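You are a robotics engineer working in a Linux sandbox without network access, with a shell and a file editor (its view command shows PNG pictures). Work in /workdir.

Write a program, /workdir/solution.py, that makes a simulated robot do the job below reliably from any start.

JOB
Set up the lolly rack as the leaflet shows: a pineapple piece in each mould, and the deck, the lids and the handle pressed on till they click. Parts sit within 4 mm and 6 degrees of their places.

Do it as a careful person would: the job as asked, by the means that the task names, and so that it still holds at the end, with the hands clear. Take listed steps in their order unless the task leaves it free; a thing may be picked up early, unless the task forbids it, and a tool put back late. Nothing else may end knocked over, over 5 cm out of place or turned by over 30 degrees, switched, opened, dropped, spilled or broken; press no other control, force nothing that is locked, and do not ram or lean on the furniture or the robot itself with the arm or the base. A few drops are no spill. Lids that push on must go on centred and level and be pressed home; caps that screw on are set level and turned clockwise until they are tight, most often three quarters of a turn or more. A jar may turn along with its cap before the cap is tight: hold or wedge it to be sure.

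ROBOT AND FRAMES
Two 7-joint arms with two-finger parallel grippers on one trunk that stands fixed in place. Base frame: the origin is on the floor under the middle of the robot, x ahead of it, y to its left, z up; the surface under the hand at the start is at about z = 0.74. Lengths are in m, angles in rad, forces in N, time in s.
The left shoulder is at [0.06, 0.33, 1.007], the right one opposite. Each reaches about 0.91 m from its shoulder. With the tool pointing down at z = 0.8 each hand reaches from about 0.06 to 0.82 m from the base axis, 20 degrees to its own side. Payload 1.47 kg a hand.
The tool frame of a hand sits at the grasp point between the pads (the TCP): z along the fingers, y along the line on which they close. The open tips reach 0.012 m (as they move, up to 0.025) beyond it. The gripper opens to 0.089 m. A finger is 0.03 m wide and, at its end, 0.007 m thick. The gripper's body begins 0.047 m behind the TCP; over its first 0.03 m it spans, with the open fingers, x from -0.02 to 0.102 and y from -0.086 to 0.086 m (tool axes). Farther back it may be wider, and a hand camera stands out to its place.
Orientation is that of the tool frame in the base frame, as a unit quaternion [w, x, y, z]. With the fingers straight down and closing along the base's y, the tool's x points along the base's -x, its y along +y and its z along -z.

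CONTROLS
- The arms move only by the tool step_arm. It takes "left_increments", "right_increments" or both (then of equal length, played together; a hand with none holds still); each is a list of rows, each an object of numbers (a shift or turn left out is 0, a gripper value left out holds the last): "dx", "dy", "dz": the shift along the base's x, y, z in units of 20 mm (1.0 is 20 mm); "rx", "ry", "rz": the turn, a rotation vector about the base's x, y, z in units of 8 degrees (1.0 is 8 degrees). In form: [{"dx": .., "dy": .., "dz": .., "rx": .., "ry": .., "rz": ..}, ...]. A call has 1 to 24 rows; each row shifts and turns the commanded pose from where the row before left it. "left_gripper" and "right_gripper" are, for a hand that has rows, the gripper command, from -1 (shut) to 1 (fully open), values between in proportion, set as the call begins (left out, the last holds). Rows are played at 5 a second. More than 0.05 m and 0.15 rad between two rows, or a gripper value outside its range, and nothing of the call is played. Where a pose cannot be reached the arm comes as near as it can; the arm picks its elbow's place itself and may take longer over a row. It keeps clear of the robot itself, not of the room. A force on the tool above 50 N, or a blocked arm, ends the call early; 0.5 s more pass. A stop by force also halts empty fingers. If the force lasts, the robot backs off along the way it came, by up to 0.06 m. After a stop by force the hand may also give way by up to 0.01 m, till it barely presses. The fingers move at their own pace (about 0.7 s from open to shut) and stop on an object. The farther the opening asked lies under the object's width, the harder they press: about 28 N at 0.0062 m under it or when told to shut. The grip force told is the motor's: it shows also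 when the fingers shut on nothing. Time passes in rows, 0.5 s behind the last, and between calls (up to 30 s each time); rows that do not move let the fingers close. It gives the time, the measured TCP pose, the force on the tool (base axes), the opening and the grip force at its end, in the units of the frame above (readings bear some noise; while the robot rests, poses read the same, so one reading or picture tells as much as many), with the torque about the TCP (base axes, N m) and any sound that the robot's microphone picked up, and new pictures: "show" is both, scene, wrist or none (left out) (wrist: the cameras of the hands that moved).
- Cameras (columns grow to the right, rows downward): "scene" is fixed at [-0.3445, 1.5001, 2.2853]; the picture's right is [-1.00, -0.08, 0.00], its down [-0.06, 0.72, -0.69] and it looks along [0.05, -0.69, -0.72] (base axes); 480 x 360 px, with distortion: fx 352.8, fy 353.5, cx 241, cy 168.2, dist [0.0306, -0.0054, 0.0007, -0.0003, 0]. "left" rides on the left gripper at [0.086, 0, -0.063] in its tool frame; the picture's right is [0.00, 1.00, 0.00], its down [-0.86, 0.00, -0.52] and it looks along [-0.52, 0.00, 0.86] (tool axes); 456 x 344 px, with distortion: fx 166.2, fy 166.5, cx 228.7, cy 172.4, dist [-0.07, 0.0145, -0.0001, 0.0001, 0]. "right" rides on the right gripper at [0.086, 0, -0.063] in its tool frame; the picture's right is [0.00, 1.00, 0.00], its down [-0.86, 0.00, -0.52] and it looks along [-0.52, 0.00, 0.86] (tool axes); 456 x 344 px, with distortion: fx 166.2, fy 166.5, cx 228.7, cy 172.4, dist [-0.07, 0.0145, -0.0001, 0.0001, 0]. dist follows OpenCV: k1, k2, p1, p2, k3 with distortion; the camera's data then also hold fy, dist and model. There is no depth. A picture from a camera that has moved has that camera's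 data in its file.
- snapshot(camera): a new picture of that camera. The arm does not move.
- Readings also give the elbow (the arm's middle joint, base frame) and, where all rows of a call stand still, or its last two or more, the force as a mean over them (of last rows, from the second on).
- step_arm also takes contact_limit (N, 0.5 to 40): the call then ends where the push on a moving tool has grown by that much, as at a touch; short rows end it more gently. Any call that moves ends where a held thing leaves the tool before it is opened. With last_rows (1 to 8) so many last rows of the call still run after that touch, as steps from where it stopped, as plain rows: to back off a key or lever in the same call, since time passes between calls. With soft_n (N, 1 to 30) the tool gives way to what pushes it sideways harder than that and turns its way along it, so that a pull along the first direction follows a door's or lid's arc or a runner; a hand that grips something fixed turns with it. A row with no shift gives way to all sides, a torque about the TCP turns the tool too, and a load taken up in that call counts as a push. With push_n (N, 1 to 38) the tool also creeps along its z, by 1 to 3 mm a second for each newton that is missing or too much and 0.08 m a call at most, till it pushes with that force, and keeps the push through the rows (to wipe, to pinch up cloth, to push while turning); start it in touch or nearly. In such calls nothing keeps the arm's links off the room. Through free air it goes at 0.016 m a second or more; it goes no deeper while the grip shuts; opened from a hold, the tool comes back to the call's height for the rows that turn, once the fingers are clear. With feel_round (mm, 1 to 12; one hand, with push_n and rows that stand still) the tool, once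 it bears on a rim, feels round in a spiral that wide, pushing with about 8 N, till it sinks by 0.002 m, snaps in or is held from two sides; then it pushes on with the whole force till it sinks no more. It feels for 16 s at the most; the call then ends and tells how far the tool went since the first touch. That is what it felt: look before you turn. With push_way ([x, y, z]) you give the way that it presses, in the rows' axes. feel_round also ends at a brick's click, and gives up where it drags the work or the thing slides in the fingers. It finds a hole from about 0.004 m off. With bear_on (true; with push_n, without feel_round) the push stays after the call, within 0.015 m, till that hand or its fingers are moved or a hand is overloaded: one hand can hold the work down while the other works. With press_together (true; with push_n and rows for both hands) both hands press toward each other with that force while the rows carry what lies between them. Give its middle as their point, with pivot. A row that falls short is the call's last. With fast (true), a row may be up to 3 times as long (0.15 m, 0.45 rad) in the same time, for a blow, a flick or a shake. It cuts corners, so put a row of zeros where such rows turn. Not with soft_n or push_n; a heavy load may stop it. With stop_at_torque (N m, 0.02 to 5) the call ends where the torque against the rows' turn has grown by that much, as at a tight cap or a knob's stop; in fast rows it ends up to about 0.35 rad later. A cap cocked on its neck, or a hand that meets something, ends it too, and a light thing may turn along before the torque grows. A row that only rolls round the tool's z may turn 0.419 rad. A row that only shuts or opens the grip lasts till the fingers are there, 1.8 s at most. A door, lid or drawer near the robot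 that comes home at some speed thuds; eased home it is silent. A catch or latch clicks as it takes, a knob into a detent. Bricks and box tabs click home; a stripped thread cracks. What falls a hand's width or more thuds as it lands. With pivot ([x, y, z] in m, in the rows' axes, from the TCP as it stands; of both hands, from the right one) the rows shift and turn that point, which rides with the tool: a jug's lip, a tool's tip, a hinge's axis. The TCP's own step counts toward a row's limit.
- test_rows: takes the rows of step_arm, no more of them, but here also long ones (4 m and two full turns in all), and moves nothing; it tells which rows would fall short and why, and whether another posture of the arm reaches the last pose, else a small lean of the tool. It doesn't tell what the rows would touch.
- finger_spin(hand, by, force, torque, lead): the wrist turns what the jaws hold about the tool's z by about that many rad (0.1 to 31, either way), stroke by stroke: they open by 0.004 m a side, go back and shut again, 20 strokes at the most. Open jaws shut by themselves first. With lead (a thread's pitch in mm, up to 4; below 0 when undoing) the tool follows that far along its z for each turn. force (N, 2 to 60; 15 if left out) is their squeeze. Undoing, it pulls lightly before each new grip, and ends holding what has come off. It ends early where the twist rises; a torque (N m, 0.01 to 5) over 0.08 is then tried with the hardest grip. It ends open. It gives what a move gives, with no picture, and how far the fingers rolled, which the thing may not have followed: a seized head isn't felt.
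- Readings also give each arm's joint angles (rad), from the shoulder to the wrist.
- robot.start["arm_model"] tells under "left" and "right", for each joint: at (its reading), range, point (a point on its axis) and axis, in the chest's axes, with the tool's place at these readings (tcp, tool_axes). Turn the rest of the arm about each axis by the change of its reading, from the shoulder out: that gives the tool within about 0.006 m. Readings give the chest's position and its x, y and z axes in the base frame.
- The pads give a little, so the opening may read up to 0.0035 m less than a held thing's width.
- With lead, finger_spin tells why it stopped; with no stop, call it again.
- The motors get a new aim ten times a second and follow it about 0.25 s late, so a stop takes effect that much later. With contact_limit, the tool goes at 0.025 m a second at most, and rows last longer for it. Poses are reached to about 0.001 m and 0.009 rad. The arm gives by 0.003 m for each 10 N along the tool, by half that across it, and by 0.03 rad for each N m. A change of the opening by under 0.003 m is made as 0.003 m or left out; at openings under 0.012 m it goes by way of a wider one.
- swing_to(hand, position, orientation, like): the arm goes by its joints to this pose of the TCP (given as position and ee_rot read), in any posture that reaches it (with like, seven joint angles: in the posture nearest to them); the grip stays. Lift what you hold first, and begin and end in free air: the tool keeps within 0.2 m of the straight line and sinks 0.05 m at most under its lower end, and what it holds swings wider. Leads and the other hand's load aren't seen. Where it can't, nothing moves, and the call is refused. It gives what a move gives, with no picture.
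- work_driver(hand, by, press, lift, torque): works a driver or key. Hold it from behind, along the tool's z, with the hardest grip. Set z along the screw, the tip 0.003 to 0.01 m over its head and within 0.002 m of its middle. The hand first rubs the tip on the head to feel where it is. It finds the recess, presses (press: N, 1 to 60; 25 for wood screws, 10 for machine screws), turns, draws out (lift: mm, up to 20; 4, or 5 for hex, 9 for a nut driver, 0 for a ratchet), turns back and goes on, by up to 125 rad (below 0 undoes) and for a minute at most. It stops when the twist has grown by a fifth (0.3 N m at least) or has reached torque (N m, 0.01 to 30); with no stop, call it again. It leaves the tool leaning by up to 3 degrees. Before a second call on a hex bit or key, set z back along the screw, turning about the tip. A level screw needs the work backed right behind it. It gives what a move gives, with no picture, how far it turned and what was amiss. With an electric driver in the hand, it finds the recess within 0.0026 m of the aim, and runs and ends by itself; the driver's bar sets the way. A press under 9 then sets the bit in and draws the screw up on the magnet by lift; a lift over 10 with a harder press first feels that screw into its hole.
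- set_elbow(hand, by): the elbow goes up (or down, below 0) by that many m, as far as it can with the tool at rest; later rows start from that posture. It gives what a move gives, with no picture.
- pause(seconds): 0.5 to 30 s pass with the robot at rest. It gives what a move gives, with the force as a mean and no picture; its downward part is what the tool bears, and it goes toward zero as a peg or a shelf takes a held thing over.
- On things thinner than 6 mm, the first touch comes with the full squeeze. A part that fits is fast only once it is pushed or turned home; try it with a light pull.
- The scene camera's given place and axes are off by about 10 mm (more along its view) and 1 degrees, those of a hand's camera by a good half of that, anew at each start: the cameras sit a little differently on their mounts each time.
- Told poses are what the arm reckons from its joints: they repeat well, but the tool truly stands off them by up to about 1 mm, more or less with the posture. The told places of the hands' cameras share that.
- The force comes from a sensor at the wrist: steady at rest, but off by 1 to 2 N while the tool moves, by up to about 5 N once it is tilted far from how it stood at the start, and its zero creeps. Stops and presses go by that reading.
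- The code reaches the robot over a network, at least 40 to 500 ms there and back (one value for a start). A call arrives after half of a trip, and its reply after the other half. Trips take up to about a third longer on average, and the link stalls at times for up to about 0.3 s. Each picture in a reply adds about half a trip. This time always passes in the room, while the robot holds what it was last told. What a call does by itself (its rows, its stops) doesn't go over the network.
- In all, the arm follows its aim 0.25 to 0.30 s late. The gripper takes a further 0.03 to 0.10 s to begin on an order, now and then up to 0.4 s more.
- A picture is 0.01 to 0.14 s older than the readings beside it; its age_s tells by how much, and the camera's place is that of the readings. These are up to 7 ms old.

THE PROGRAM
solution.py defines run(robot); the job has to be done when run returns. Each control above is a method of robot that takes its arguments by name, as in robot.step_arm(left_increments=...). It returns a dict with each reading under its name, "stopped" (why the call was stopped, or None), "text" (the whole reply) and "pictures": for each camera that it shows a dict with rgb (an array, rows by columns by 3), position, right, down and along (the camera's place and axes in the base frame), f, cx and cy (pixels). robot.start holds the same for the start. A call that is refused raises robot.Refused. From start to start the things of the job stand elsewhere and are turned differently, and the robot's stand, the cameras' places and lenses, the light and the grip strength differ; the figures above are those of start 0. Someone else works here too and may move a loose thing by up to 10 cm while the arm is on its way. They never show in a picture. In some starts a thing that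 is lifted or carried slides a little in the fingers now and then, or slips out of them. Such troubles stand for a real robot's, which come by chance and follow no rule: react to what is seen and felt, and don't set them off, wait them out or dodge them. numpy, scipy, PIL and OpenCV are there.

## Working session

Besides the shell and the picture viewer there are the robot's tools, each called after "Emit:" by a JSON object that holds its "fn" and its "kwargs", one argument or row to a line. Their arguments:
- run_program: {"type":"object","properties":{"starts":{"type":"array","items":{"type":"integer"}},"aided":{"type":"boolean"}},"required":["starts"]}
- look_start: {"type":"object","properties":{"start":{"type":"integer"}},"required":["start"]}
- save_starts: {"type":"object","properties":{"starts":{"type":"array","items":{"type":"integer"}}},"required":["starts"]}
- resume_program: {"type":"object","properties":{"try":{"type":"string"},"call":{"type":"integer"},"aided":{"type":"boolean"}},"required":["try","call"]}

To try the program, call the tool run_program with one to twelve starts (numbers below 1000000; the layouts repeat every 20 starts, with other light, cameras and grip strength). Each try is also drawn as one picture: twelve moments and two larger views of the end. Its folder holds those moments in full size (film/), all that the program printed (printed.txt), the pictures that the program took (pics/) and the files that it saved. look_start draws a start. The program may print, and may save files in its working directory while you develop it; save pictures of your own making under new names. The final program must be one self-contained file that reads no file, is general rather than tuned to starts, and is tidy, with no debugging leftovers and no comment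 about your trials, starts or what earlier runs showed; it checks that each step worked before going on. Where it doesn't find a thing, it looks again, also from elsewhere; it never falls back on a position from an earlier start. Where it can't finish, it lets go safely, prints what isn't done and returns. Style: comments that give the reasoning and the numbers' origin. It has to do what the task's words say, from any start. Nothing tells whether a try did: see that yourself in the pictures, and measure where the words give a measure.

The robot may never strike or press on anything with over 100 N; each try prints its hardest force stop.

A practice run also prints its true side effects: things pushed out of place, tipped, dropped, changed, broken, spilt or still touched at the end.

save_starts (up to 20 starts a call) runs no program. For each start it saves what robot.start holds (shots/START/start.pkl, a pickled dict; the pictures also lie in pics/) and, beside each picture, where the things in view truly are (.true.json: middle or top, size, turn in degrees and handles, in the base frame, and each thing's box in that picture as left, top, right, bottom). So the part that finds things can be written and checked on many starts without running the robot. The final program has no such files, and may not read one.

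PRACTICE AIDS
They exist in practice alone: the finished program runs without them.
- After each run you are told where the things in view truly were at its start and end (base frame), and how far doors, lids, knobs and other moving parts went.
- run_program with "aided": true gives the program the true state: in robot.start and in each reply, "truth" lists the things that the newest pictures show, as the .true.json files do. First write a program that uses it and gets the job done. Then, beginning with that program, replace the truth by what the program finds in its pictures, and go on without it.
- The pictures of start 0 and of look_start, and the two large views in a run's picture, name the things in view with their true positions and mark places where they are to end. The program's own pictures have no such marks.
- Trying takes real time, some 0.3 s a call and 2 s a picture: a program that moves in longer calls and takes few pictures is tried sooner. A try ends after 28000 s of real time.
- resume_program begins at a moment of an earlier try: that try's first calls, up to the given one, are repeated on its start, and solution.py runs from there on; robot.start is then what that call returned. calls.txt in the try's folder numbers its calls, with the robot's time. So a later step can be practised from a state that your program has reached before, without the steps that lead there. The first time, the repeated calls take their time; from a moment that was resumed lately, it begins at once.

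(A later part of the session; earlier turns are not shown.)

View /workdir/v/a.png

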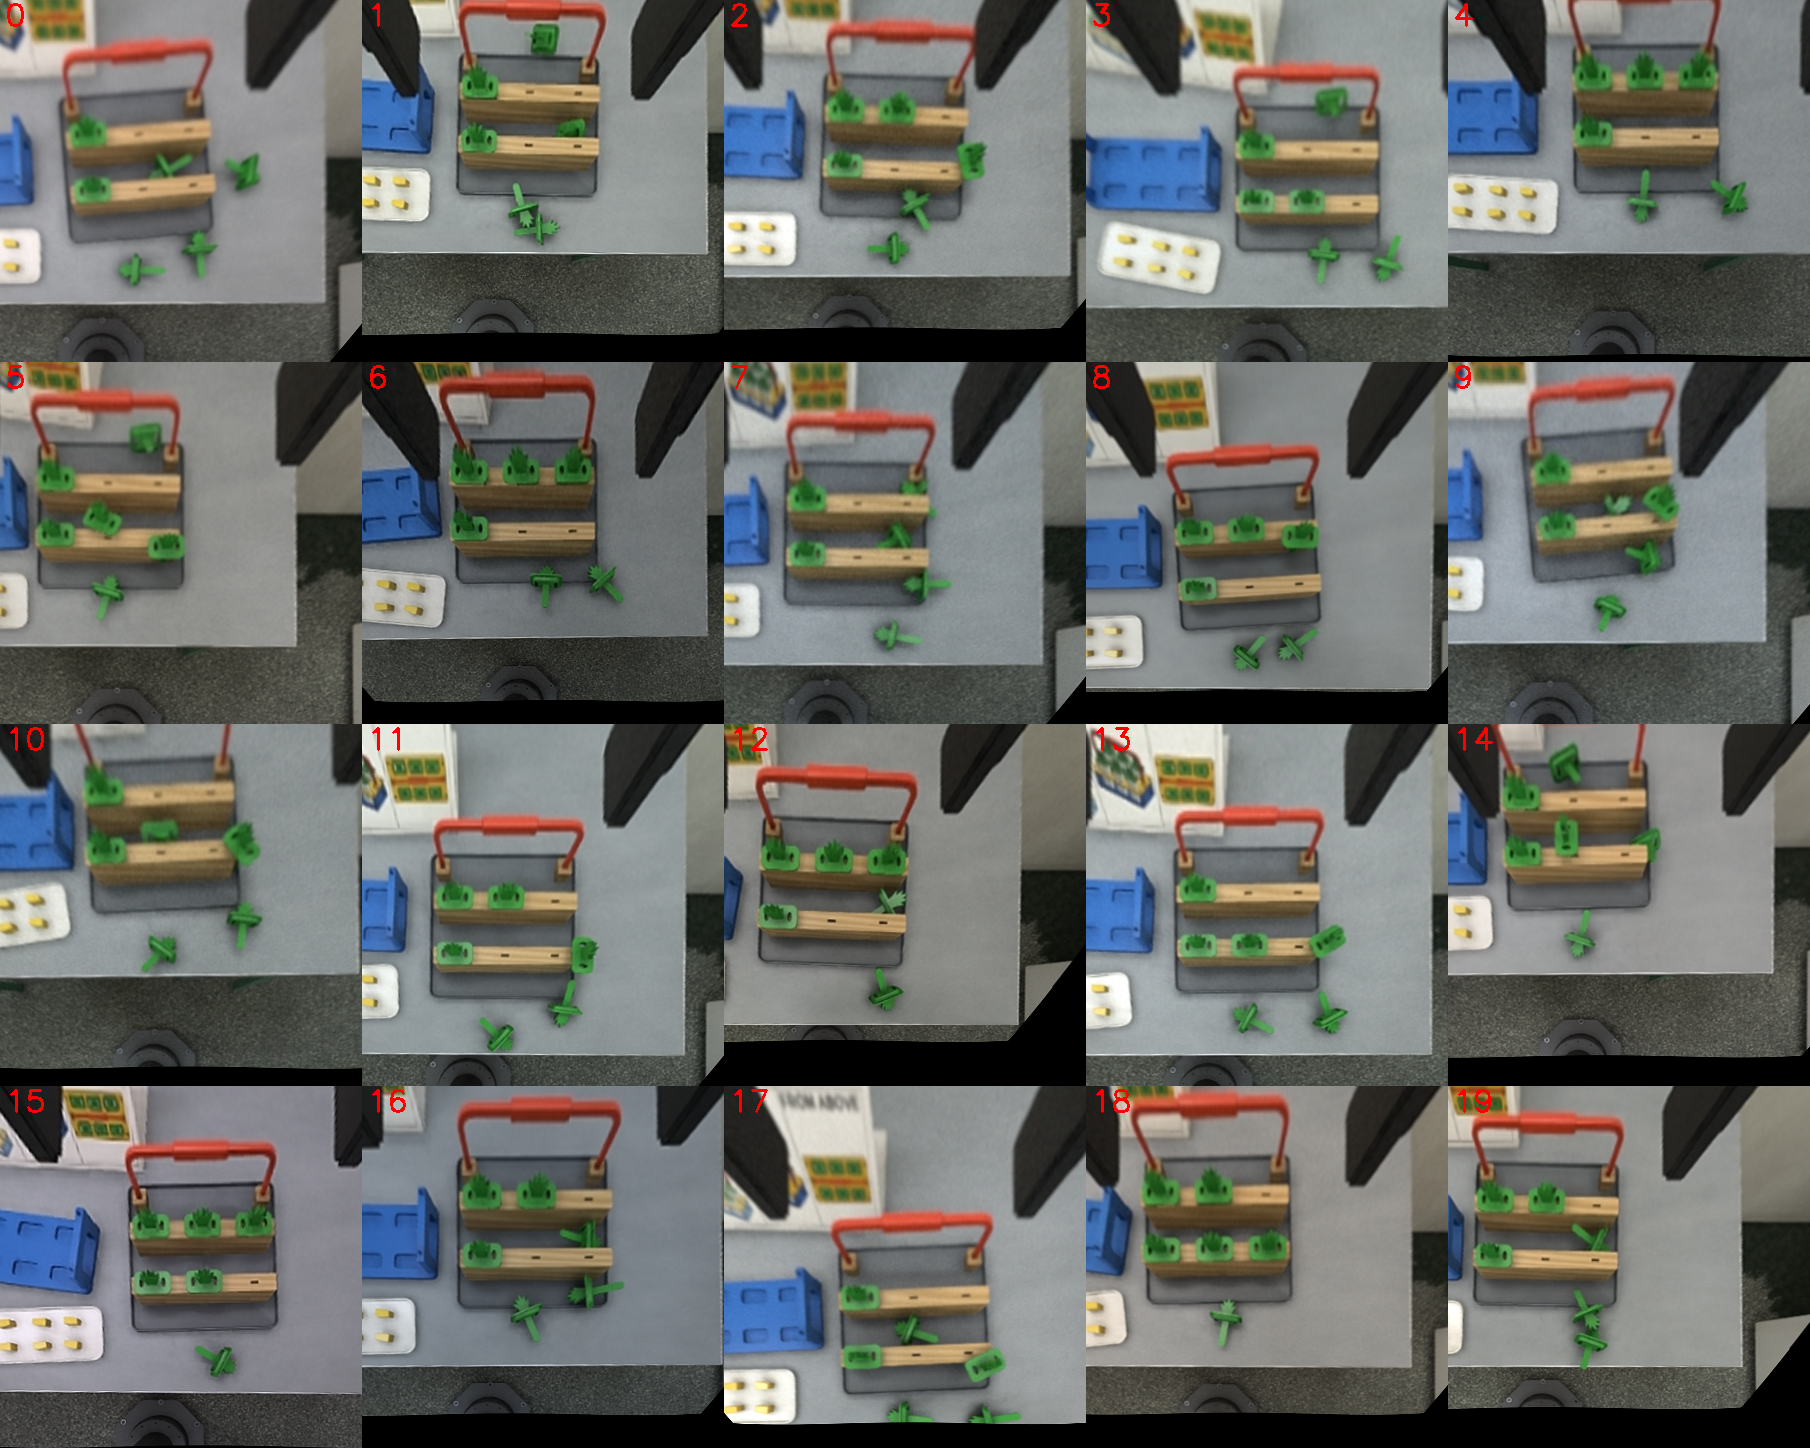

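```bash
cd /workdir; cat > explib.py <<'E'
import numpy as np, pickle, cv2
from scipy.spatial.transform import Rotation as Rot
R0=np.diag([-1.,1,-1])
def rz(d): return Rot.from_euler('z',d,degrees=True).as_matrix()
def ry(d): return Rot.from_euler('y',d,degrees=True).as_matrix()
def rx(d): return Rot.from_euler('x',d,degrees=True).as_matrix()
def q2R(q): return Rot.from_quat([q[1],q[2],q[3],q[0]]).as_matrix()
def R2q(R):
    q=Rot.from_matrix(R).as_quat(); return [float(q[3]),float(q[0]),float(q[1]),float(q[2])]
class X:
    def __init__(s,robot):
        s.r=robot; s.last=robot.start; s.shots=[]
    def pose(s,h): return np.array(s.last[h+'_position']),q2R(s.last[h+'_ee_rot'])
    def rows(s,h,p,R,step=0.03,ang=0.13):
        p0,Ra=s.pose(h); d=np.array(p)-p0; w=Rot.from_matrix(R@Ra.T).as_rotvec()
        n=int(max(1,np.ceil(np.linalg.norm(d)/step),np.ceil(np.linalg.norm(w)/ang)))
        d=d/n/0.02; w=np.degrees(w)/n/8
        return [dict(dx=float(d[0]),dy=float(d[1]),dz=float(d[2]),rx=float(w[0]),ry=float(w[1]),rz=float(w[2])) for _ in range(n)]
    def go(s,h,p,R,step=0.03,grip=None,**k):
        rows=s.rows(h,p,R,step)
        if grip is not None: k[h+'_gripper']=grip
        while rows:
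            s.last=s.r.step_arm(**{h+'_increments':rows[:24]},**k); rows=rows[24:]
            if s.last['stopped']: print('stopped',s.last['stopped']); break
        p1,R1=s.pose(h)
        e=p1-p
        if np.linalg.norm(e)>0.002: print('err',h,np.round(p,3),np.round(e,4),np.degrees(Rot.from_matrix(R1@R.T).magnitude()).round(1))
        return s.last
    def grip(s,h,g):
        s.last=s.r.step_arm(**{h+'_increments':[{}],h+'_gripper':g}); return s.last
    def snap(s,h):
        r=s.r.snapshot(camera=h); p=dict(r['pictures'][h]); p['hand']=h
        if h!='scene':
            p['tp'],p['tR']=s.pose(h); p['gap']=s.last[h+'_finger_gap']
        if 'truth' in r: p['truth']=r['truth']
        s.shots.append(p); return r
    def look(s,h,tgt,dist,yaw=0,pitch=0):
        # camera axis passes through tgt at range dist
        R=rz(yaw)@ry(pitch)@R0
        al=R@np.array([-0.5167,0,0.8562]); c=np.array(tgt)-al*dist
        p=c-R@np.array([0.086,0,-0.063])
        s.go(h,p,R); return s.snap(h)
    def save(s): pickle.dump(s.shots,open('shots.pkl','wb'))
E
cat > e1.py <<'E'
def run(robot):
    x=X(robot)
    print(robot.start.get('truth'))
    print([a for a in dir(robot) if not a.startswith('_')])
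    x.go('right',[0.35,-0.35,1.05],R0)
    r=x.look('left',[0.80,0.2,0.87],0.30,0,-5)
    print(r.keys()); print(r['text']); print(x.last['text'])
    x.look('left',[0.80,0.12,0.87],0.2,0,-10)
    x.look('left',[0.80,0.3,0.87],0.2,0,-10)
    x.go('left',[0.5,0.25,1.0],R0)
    x.look('left',[0.547,0.223,0.76],0.2,0,0)
    x.look('left',[0.547,0.223,0.76],0.2,0,25)
    x.look('left',[0.48,0.512,0.75],0.2,0,25)
    x.look('left',[0.48,0.512,0.75],0.17,0,0)
    x.look('left',[0.6,0.512,0.8],0.18,0,0)
    x.look('left',[0.6,0.512,0.8],0.2,0,25)
    x.look('left',[0.39,0.2,0.75],0.15,0,10)
    x.go('left',[0.45,0.4,1.05],R0)
    x.look('right',[0.52,-0.09,0.78],0.25,0,25)
    r=x.look('right',[0.52,-0.09,0.78],0.2,0,0)
    print(r.get('truth'))
    x.look('right',[0.37,-0.12,0.76],0.15,0,25)
    x.look('right',[0.37,-0.12,0.76],0.15,0,0)
    x.look('right',[0.65,-0.09,0.82],0.2,0,0)
    x.save()
E
cat explib.py e1.py > solution.py
```

```text
(no output)
```

Emit:
{"fn": "run_program", "kwargs": {
  "starts": [0],
  "aided": true
}}

```text
start 0: the program ran to its end; ended at 50 s after 33 calls; force stops 0; side effects: none; picture: runs/003_start0/film.png
truly, at the start (base frame, m): lolly rack base middle [0.547, 0.223, 0.772], turned -88.0 degrees; tall lolly mould middle [0.637, 0.594, 0.786], turned -90.0 degrees; pineapple piece middle [0.367, 0.257, 0.752], turned -89.0 degrees; tall lolly mould middle [0.637, 0.512, 0.786], turned -90.0 degrees; pineapple piece middle [0.367, 0.195, 0.752], turned 97.0 degrees; tall lolly mould middle [0.696, 0.548, 0.782], turned 56.0 degrees; pineapple piece middle [0.368, 0.14, 0.752], turned -98.0 degrees; tall lolly mould middle [0.577, 0.594, 0.786], turned -90.0 degrees; pineapple piece middle [0.409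, 0.259, 0.752], turned 98.0 degrees; tall lolly mould middle [0.577, 0.512, 0.786], turned -90.0 degrees; pineapple piece middle [0.409, 0.195, 0.752], turned -91.0 degrees; tall lolly mould middle [0.577, 0.43, 0.786], turned -90.0 degrees; pineapple piece middle [0.41, 0.139, 0.752], turned 86.0 degrees; rack deck middle [0.479, 0.512, 0.754], turned -90.0 degrees; stick lid middle [0.57, -0.007, 0.792], turned -85.0 degrees; stick lid middle [0.537, -0.146, 0.763], turned -152.0 degrees
truly, at the end (base frame, m): lolly rack base middle [0.547, 0.223, 0.772], turned -88.0 degrees; tall lolly mould middle [0.637, 0.594, 0.786], turned -90.0 degrees; pineapple piece middle [0.367, 0.257, 0.752], turned -89.0 degrees; tall lolly mould middle [0.637, 0.512, 0.786], turned -90.0 degrees; pineapple piece middle [0.367, 0.195, 0.752], turned 97.0 degrees; tall lolly mould middle [0.696, 0.548, 0.782], turned 56.0 degrees; pineapple piece middle [0.368, 0.14, 0.752], turned -98.0 degrees; tall lolly mould middle [0.577, 0.594, 0.786], turned -90.0 degrees; pineapple piece middle [0.409, 0.259, 0.752], turned 98.0 degrees; tall lolly mould middle [0.577, 0.512, 0.786], turned -90.0 degrees; pineapple piece middle [0.409, 0.195, 0.752], turned -91.0 degrees; tall lolly mould middle [0.577, 0.43, 0.786], turned -90.0 degrees; pineapple piece middle [0.41, 0.139, 0.752], turned 86.0 degrees; rack deck middle [0.479, 0.512, 0.754], turned -90.0 degrees; stick lid middle [0.57, -0.007, 0.792], turned -85.0 degrees; stick lid middle [0.537, -0.146, 0.763], turned -152.0 degrees
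.12  0.974] [-0.0007  0.0015 -0.0015] 0.4
err left [0.764 0.3   0.974] [ 0.001  -0.0019 -0.001 ] 0.2
err left [0.63  0.512 0.905] [-0.0037 -0.0003 -0.0011] 2.4
[{'name': 'lolly rack base', 'centre': [0.547, 0.223, 0.772], 'size': [0.24, 0.13, 0.064], 'yaw': -88.0, 'tilt': 0, 'foot_top_z': [0.74, 0.804]}, {'name': 'tall lolly mould', 'centre': [0.637, 0.594, 0.786], 'size': [0.054, 0.032, 0.085], 'yaw': -90.0, 'tilt': 0, 'foot_top_z': [0.744, 0.829]}, {'name': 'pineapple piece', 'centre': [0.367, 0.257, 0.752], 'size': [0.024, 0.014, 0.016], 'yaw': -89.0, 'tilt': 0, 'foot_top_z': [0.744, 0.76]}, {'name': 'tall lolly mould', 'centre': [0.637, 0.512, 0.786], 'size': [0.054, 0.032, 0.085], 'yaw': -90.0, 'tilt': 0, 'foot_top_z': [0.744, 0.829]}, {'name': 'pineapple piece', 'centre': [0.367, 0.195, 0.752], 'size': [0.024, 0.014, 0.016], 'yaw': 97.0, 'tilt': 0, 'foot_top_z': [0.744, 0.76]}, {'name': 'tall lolly mould', 'centre': [0.696, 0.548, 0.782], 'size': [0.054, 0.032, 0.085], 'yaw': 56.0, 'tilt': 0, 'foot_top_z': [0.74, 0.825]}, {'name': 'pineapple piece', 'centre': [0.368, 0.14, 0.752], 'size': [0.024, 0.014, 0.016], 'yaw': -98.0, 'tilt': 0, 'foot_top_z': [0.744, 0.76]}, {'name': 'tall lolly mould', 'centre': [0.577, 0.594, 0.786], 'size': [0.054, 0.032, 0.085], 'yaw': -90.0, 'tilt': 0, 'foot_top_z': [0.744, 0.829]}, {'name': 'pineapple piece', 'centre': [0.409, 0.259, 0.752], 'size': [0.024, 0.014, 0.016], 'yaw': 98.0, 'tilt': 0, 'foot_top_z': [0.744, 0.76]}, {'name': 'tall lolly mould', 'centre': [0.577, 0.512, 0.786], 'size': [0.054, 0.032, 0.085], 'yaw': -90.0, 'tilt': 0, 'foot_top_z': [0.744, 0.829]}, {'name': 'pineapple piece', 'centre': [0.409, 0.195, 0.752], 'size': [0.024, 0.014, 0.016], 'yaw': -91.0, 'tilt': 0, 'foot_top_z': [0.744, 0.76]}, {'name': 'tall lolly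 mould', 'centre': [0.577, 0.43, 0.786], 'size': [0.054, 0.032, 0.085], 'yaw': -90.0, 'tilt': 0, 'foot_top_z': [0.744, 0.829]}, {'name': 'pineapple piece', 'centre': [0.41, 0.139, 0.752], 'size': [0.024, 0.014, 0.016], 'yaw': 86.0, 'tilt': 0, 'foot_top_z': [0.744, 0.76]}, {'name': 'rack deck', 'centre': [0.479, 0.512, 0.754], 'size': [0.24, 0.13, 0.021], 'yaw': -90.0, 'tilt': 0, 'foot_top_z': [0.744, 0.765]}, {'name': 'stick lid', 'centre': [0.57, -0.007, 0.792], 'size': [0.058, 0.036, 0.089], 'yaw': -85.0, 'tilt': 0, 'foot_top_z': [0.748, 0.837]}, {'name': 'stick lid', 'centre': [0.537, -0.146, 0.763], 'size': [0.058, 0.036, 0.089], 'yaw': -152.0, 'tilt': 96, 'foot_top_z': [0.74, 0.786]}]
```

```bash
cd /workdir; ls runs/003_start0 runs/003_start0/pics | head -30; cut -c1-300 runs/003_start0/printed.txt | head -60; head -5 runs/003_start0/calls.txt | cut -c1-300
cat > mont.py <<'E'
import sys,pickle,cv2,numpy as np
sh=pickle.load(open(sys.argv[1],'rb')); sc=float(sys.argv[2]); nc=int(sys.argv[3]); ids=[int(a) for a in sys.argv[4:]] or range(len(sh))
t=[]
for i in ids:
    im=sh[i]['rgb'][::-1,::-1,::-1]
    if im.shape[0]!=344: im=cv2.resize(im[::-1,::-1],(456,344))
    im=cv2.resize(im,None,fx=sc,fy=sc,interpolation=cv2.INTER_CUBIC); cv2.putText(im,str(i),(5,25),0,1,(0,0,255),2); t.append(im)
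while len(t)%nc: t.append(t[0]*0)
cv2.imwrite('v/a.png',np.vstack([np.hstack(t[i:i+nc]) for i in range(0,len(t),nc)]))
E
python3 mont.py $(find runs/003_start0 -name shots.pkl) 2 2 0 1 2 3
```

```text
runs/003_start0:
calls.txt
film
film.png
pics
printed.txt
shots.pkl
solution.py

runs/003_start0/pics:
000_left.json
000_left.png
000_right.json
000_right.png
000_scene.json
000_scene.png
004_left.json
004_left.png
006_left.json
006_left.png
009_left.json
009_left.png
013_left.json
013_left.png
015_left.json
015_left.png
018_left.json
018_left.png
020_left.json
020_left.png
[{'name': 'lolly rack base', 'centre': [0.547, 0.223, 0.772], 'size': [0.24, 0.13, 0.064], 'yaw': -88.0, 'tilt': 0, 'foot_top_z': [0.74, 0.804]}, {'name': 'tall lolly mould', 'centre': [0.637, 0.594, 0.786], 'size': [0.054, 0.032, 0.085], 'yaw': -90.0, 'tilt': 0, 'foot_top_z': [0.744, 0.829]}, {'nam
['Refused', 'start']
err left [0.714 0.2   1.057] [-0.0009 -0.0004  0.0021] 0.3
dict_keys(['stopped', 'text', 'taken', 'truth', 'pictures'])
taken
clock: 5.9
left_position: [0.7135, 0.1996, 1.0592]
left_ee_rot: [0.044, 0.002, 0.999, -0.002]
left_force: [0.1, -0.5, 0.7]
left_ft_torque: [0.06, 0.02, 0.01]
left_finger_gap: 0.0888
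left_grip_force: 0.1
left_joint angles: [0.387, 0.768, -0.447, 0.731, 0.304, 1.599, -3.053]
left_elbow: [0.2889, 0.2611, 1.1852]
right_position: [0.3491, -0.3507, 1.0507]
right_ee_rot: [0.001, 0.0, 1.0, 0.0]
right_force: [-0.3, -0.1, 0.1]
right_ft_torque: [0.01, -0.04, 0.01]
right_finger_gap: 0.0888
right_grip_force: 0.1
right_joint angles: [0.471, -0.719, -0.382, 2.365, -0.25, 1.461, -2.937]
right_elbow: [-0.0712, -0.418, 1.259]
left joints allow a turn about the tool's z of: [0.0, -6.283]
chest position: [-0.0003, -0.0002, 1.0071]
chest axes: [[1.0, -0.0001, 0.0002], [0.0001, 1.0, 0.0], [-0.0002, 0.0, 1.0]]
err left [0.764 0.12  0.974] [-0.0007  0.0015 -0.0015] 0.4
err left [0.764 0.3   0.974] [ 0.001  -0.0019 -0.001 ] 0.2
err left [0.63  0.512 0.905] [-0.0037 -0.0003 -0.0011] 2.4
[{'name': 'lolly rack base', 'centre': [0.547, 0.223, 0.772], 'size': [0.24, 0.13, 0.064], 'yaw': -88.0, 'tilt': 0, 'foot_top_z': [0.74, 0.804]}, {'name': 'tall lolly mould', 'centre': [0.637, 0.594, 0.786], 'size': [0.054, 0.032, 0.085], 'yaw': -90.0, 'tilt': 0, 'foot_top_z': [0.744, 0.829]}, {'nam
1 2.9 s step_arm
2 5.9 s step_arm
3 6.2 s snapshot
4 8.2 s step_arm
5 8.4 s snapshot
```

View /workdir/v/a.png

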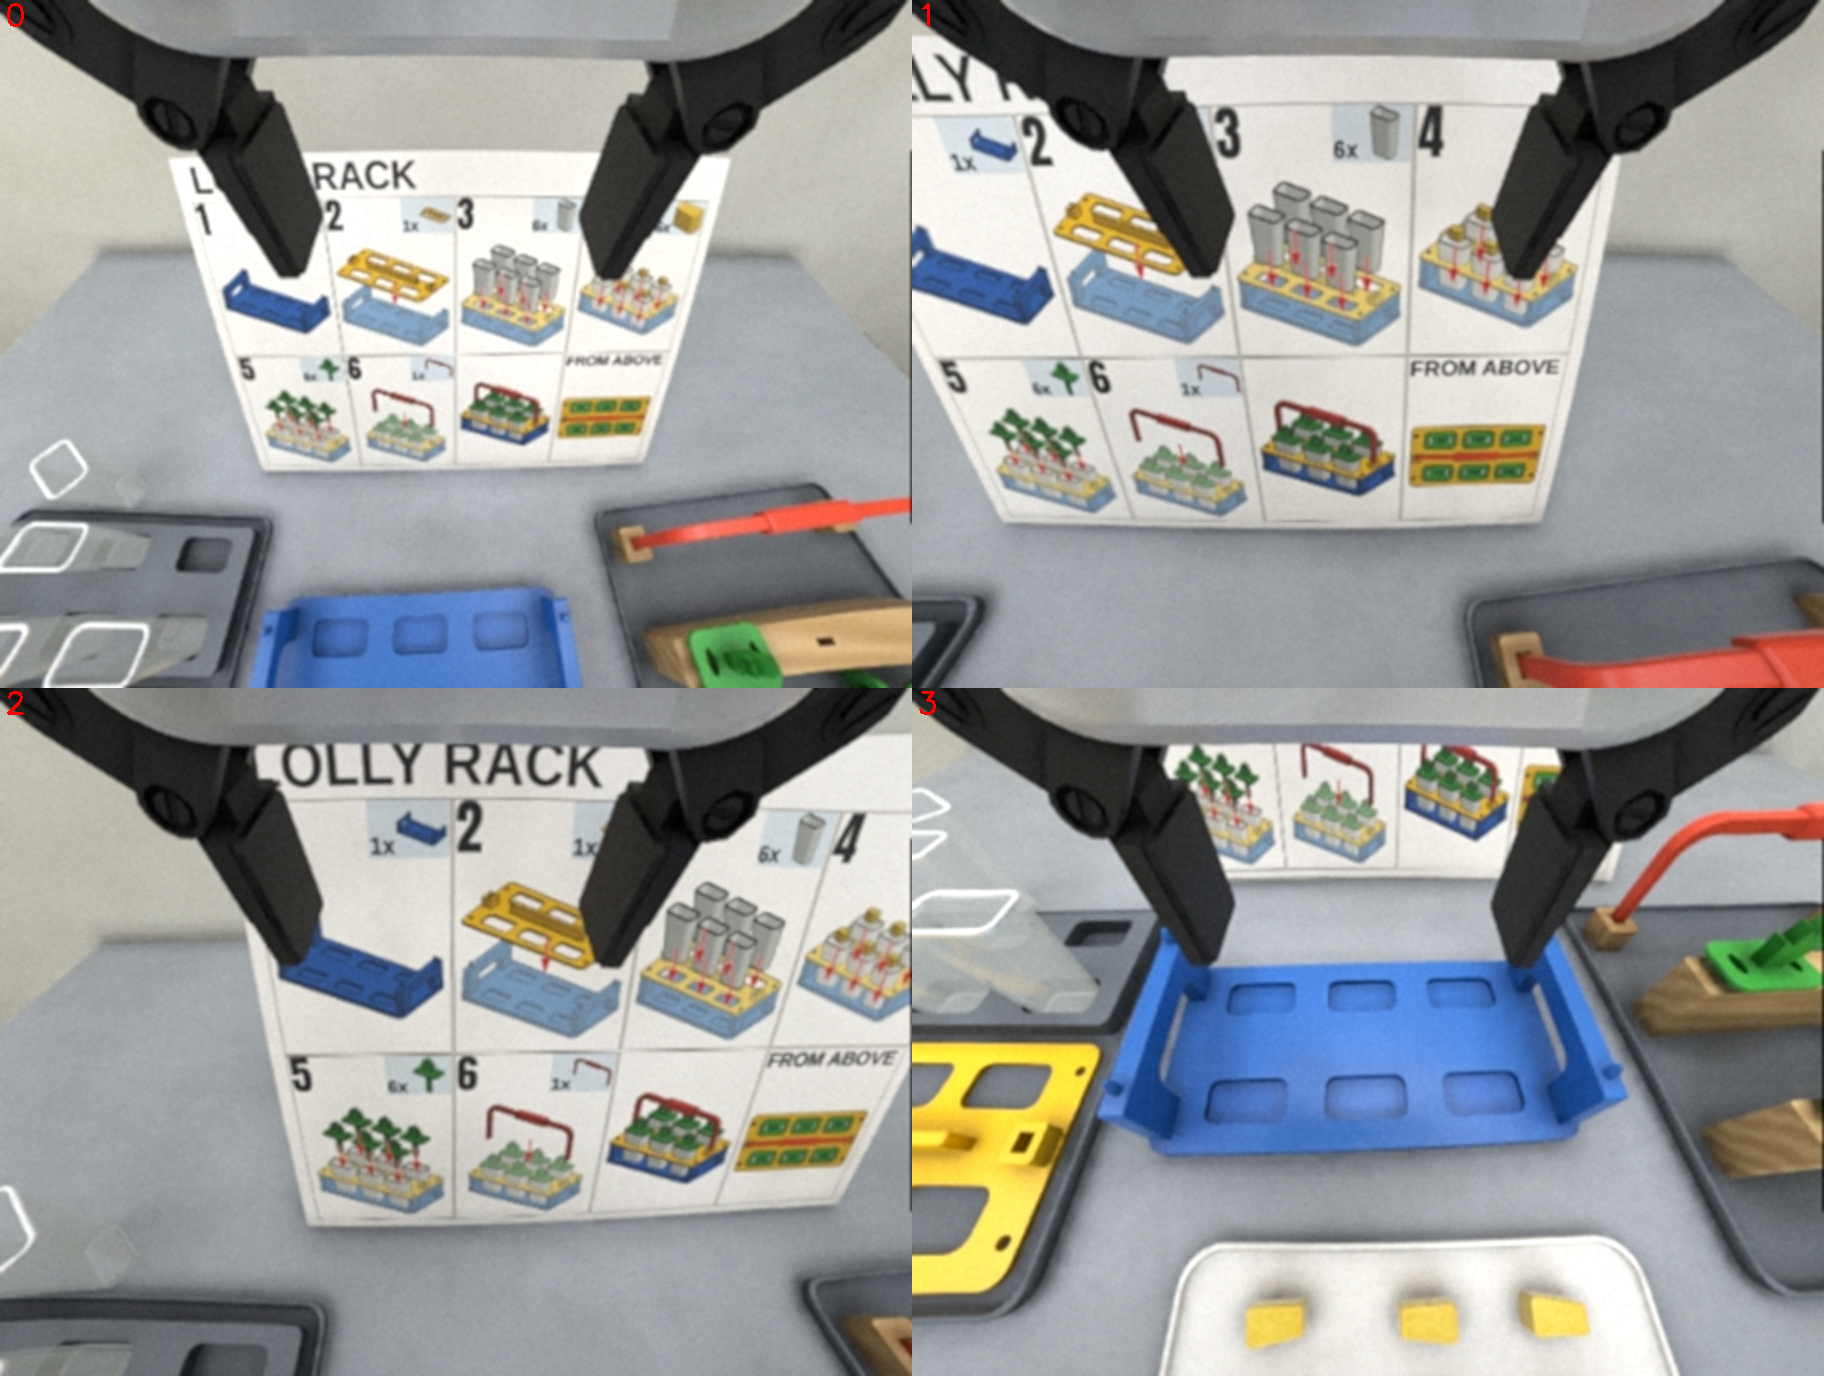

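```bash
cd /workdir; python3 mont.py runs/003_start0/shots.pkl 1.4 3 4 5 6 7 8 9 10 11 12 13 14
```

```text
(no output)
```

View /workdir/v/a.png

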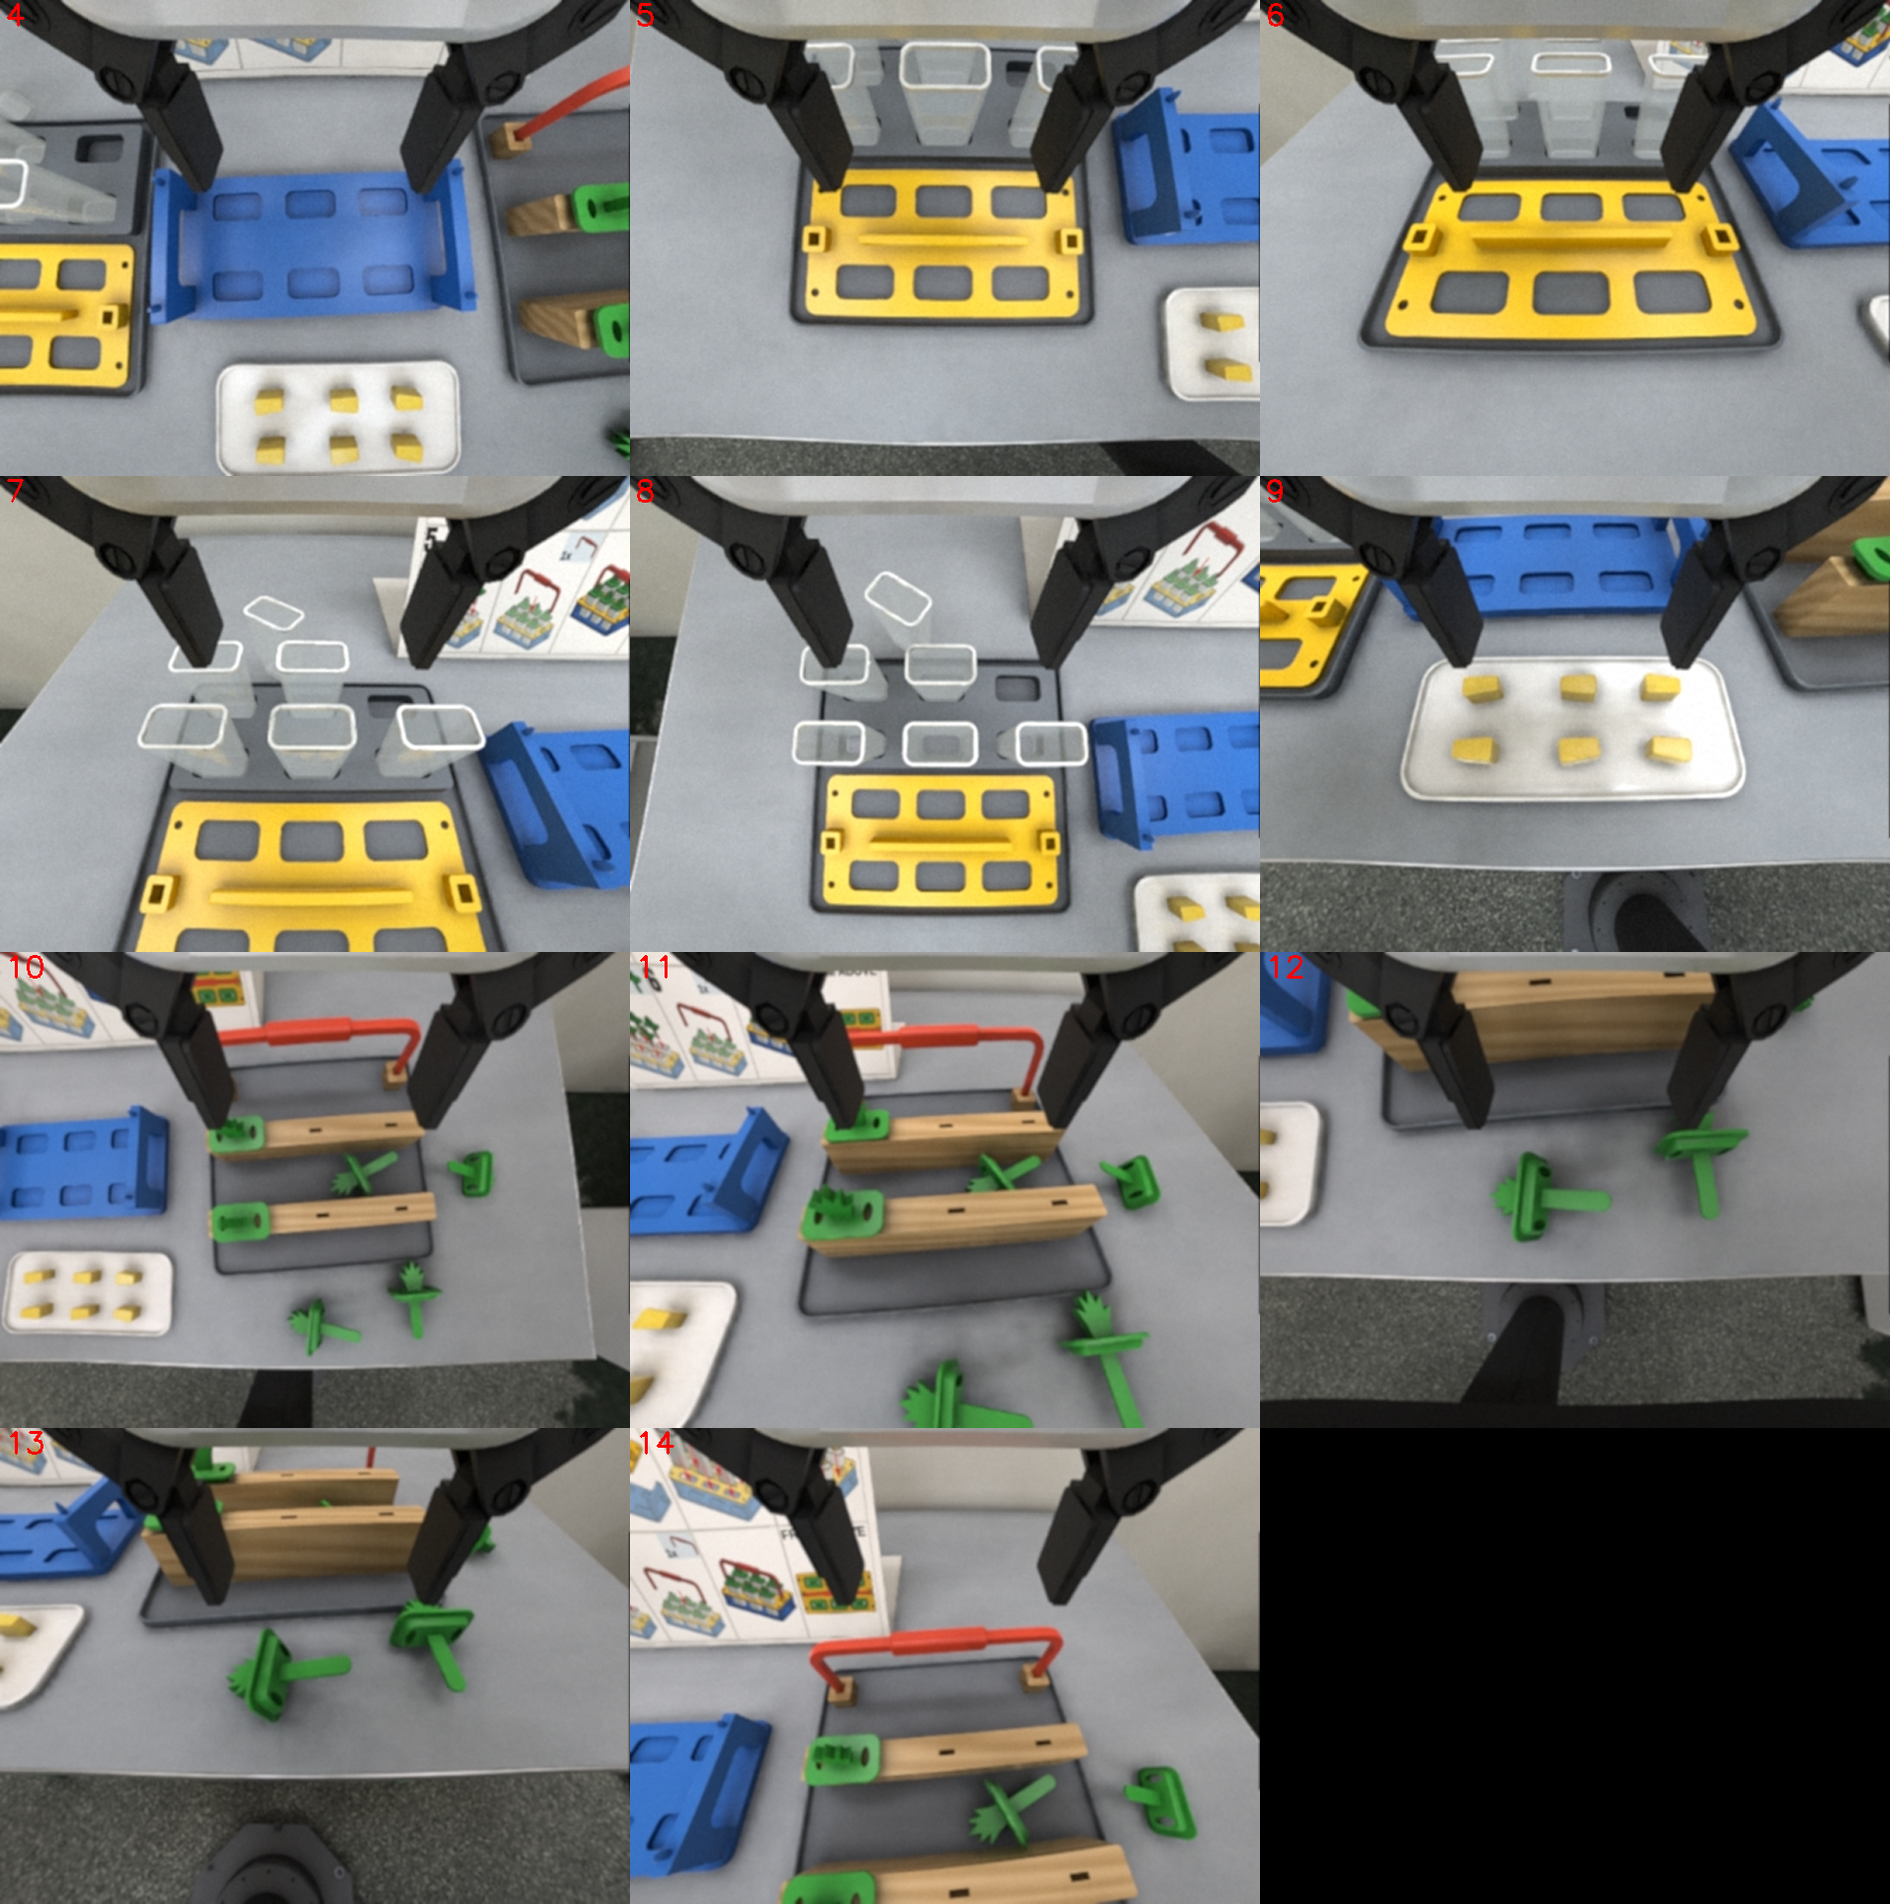

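```bash
cd /workdir
cat > e2.py <<'E'
def run(robot):
    x=X(robot)
    T={}
    for t in robot.start['truth']: T.setdefault(t['name'],[]).append(t)
    d=np.array(T['rack deck'][0]['centre']); b=np.array(T['lolly rack base'][0]['centre'])
    x.go('right',[0.35,-0.35,1.05],R0)
    x.go('left',[0.42,0.3,1.05],rz(30)@R0)
    for tgt in (d,b):
        for yaw,pitch,dist in [(30,25,.25),(60,0,.25),(90,25,.2),(90,0,.2),(135,15,.25),(180,20,.22),(180,-10,.3),(225,10,.24),(270,10,.24),(135,30,.3)]:
            x.look('left',tgt+[0,0,0.015],dist,yaw,pitch)
            print(x.last['left_joint angles'])
        x.go('left',[0.42,0.3,1.05],rz(30)@R0)
    for g in [0.5,0,-0.25,-0.5,-0.75,-0.9,-1,-0.5,0,1]:
        r=x.grip('left',g); print(g,r['left_finger_gap'],r['left_grip_force'],r['clock'])
        if g in (0,-0.5,-1): x.snap('left')
    print(robot.test_rows(left_increments=[dict(dx=10.),dict(dx=10.),dict(dx=5.)]))
    x.save()
E
cat explib.py e2.py > solution.py
```

```text
(no output)
```

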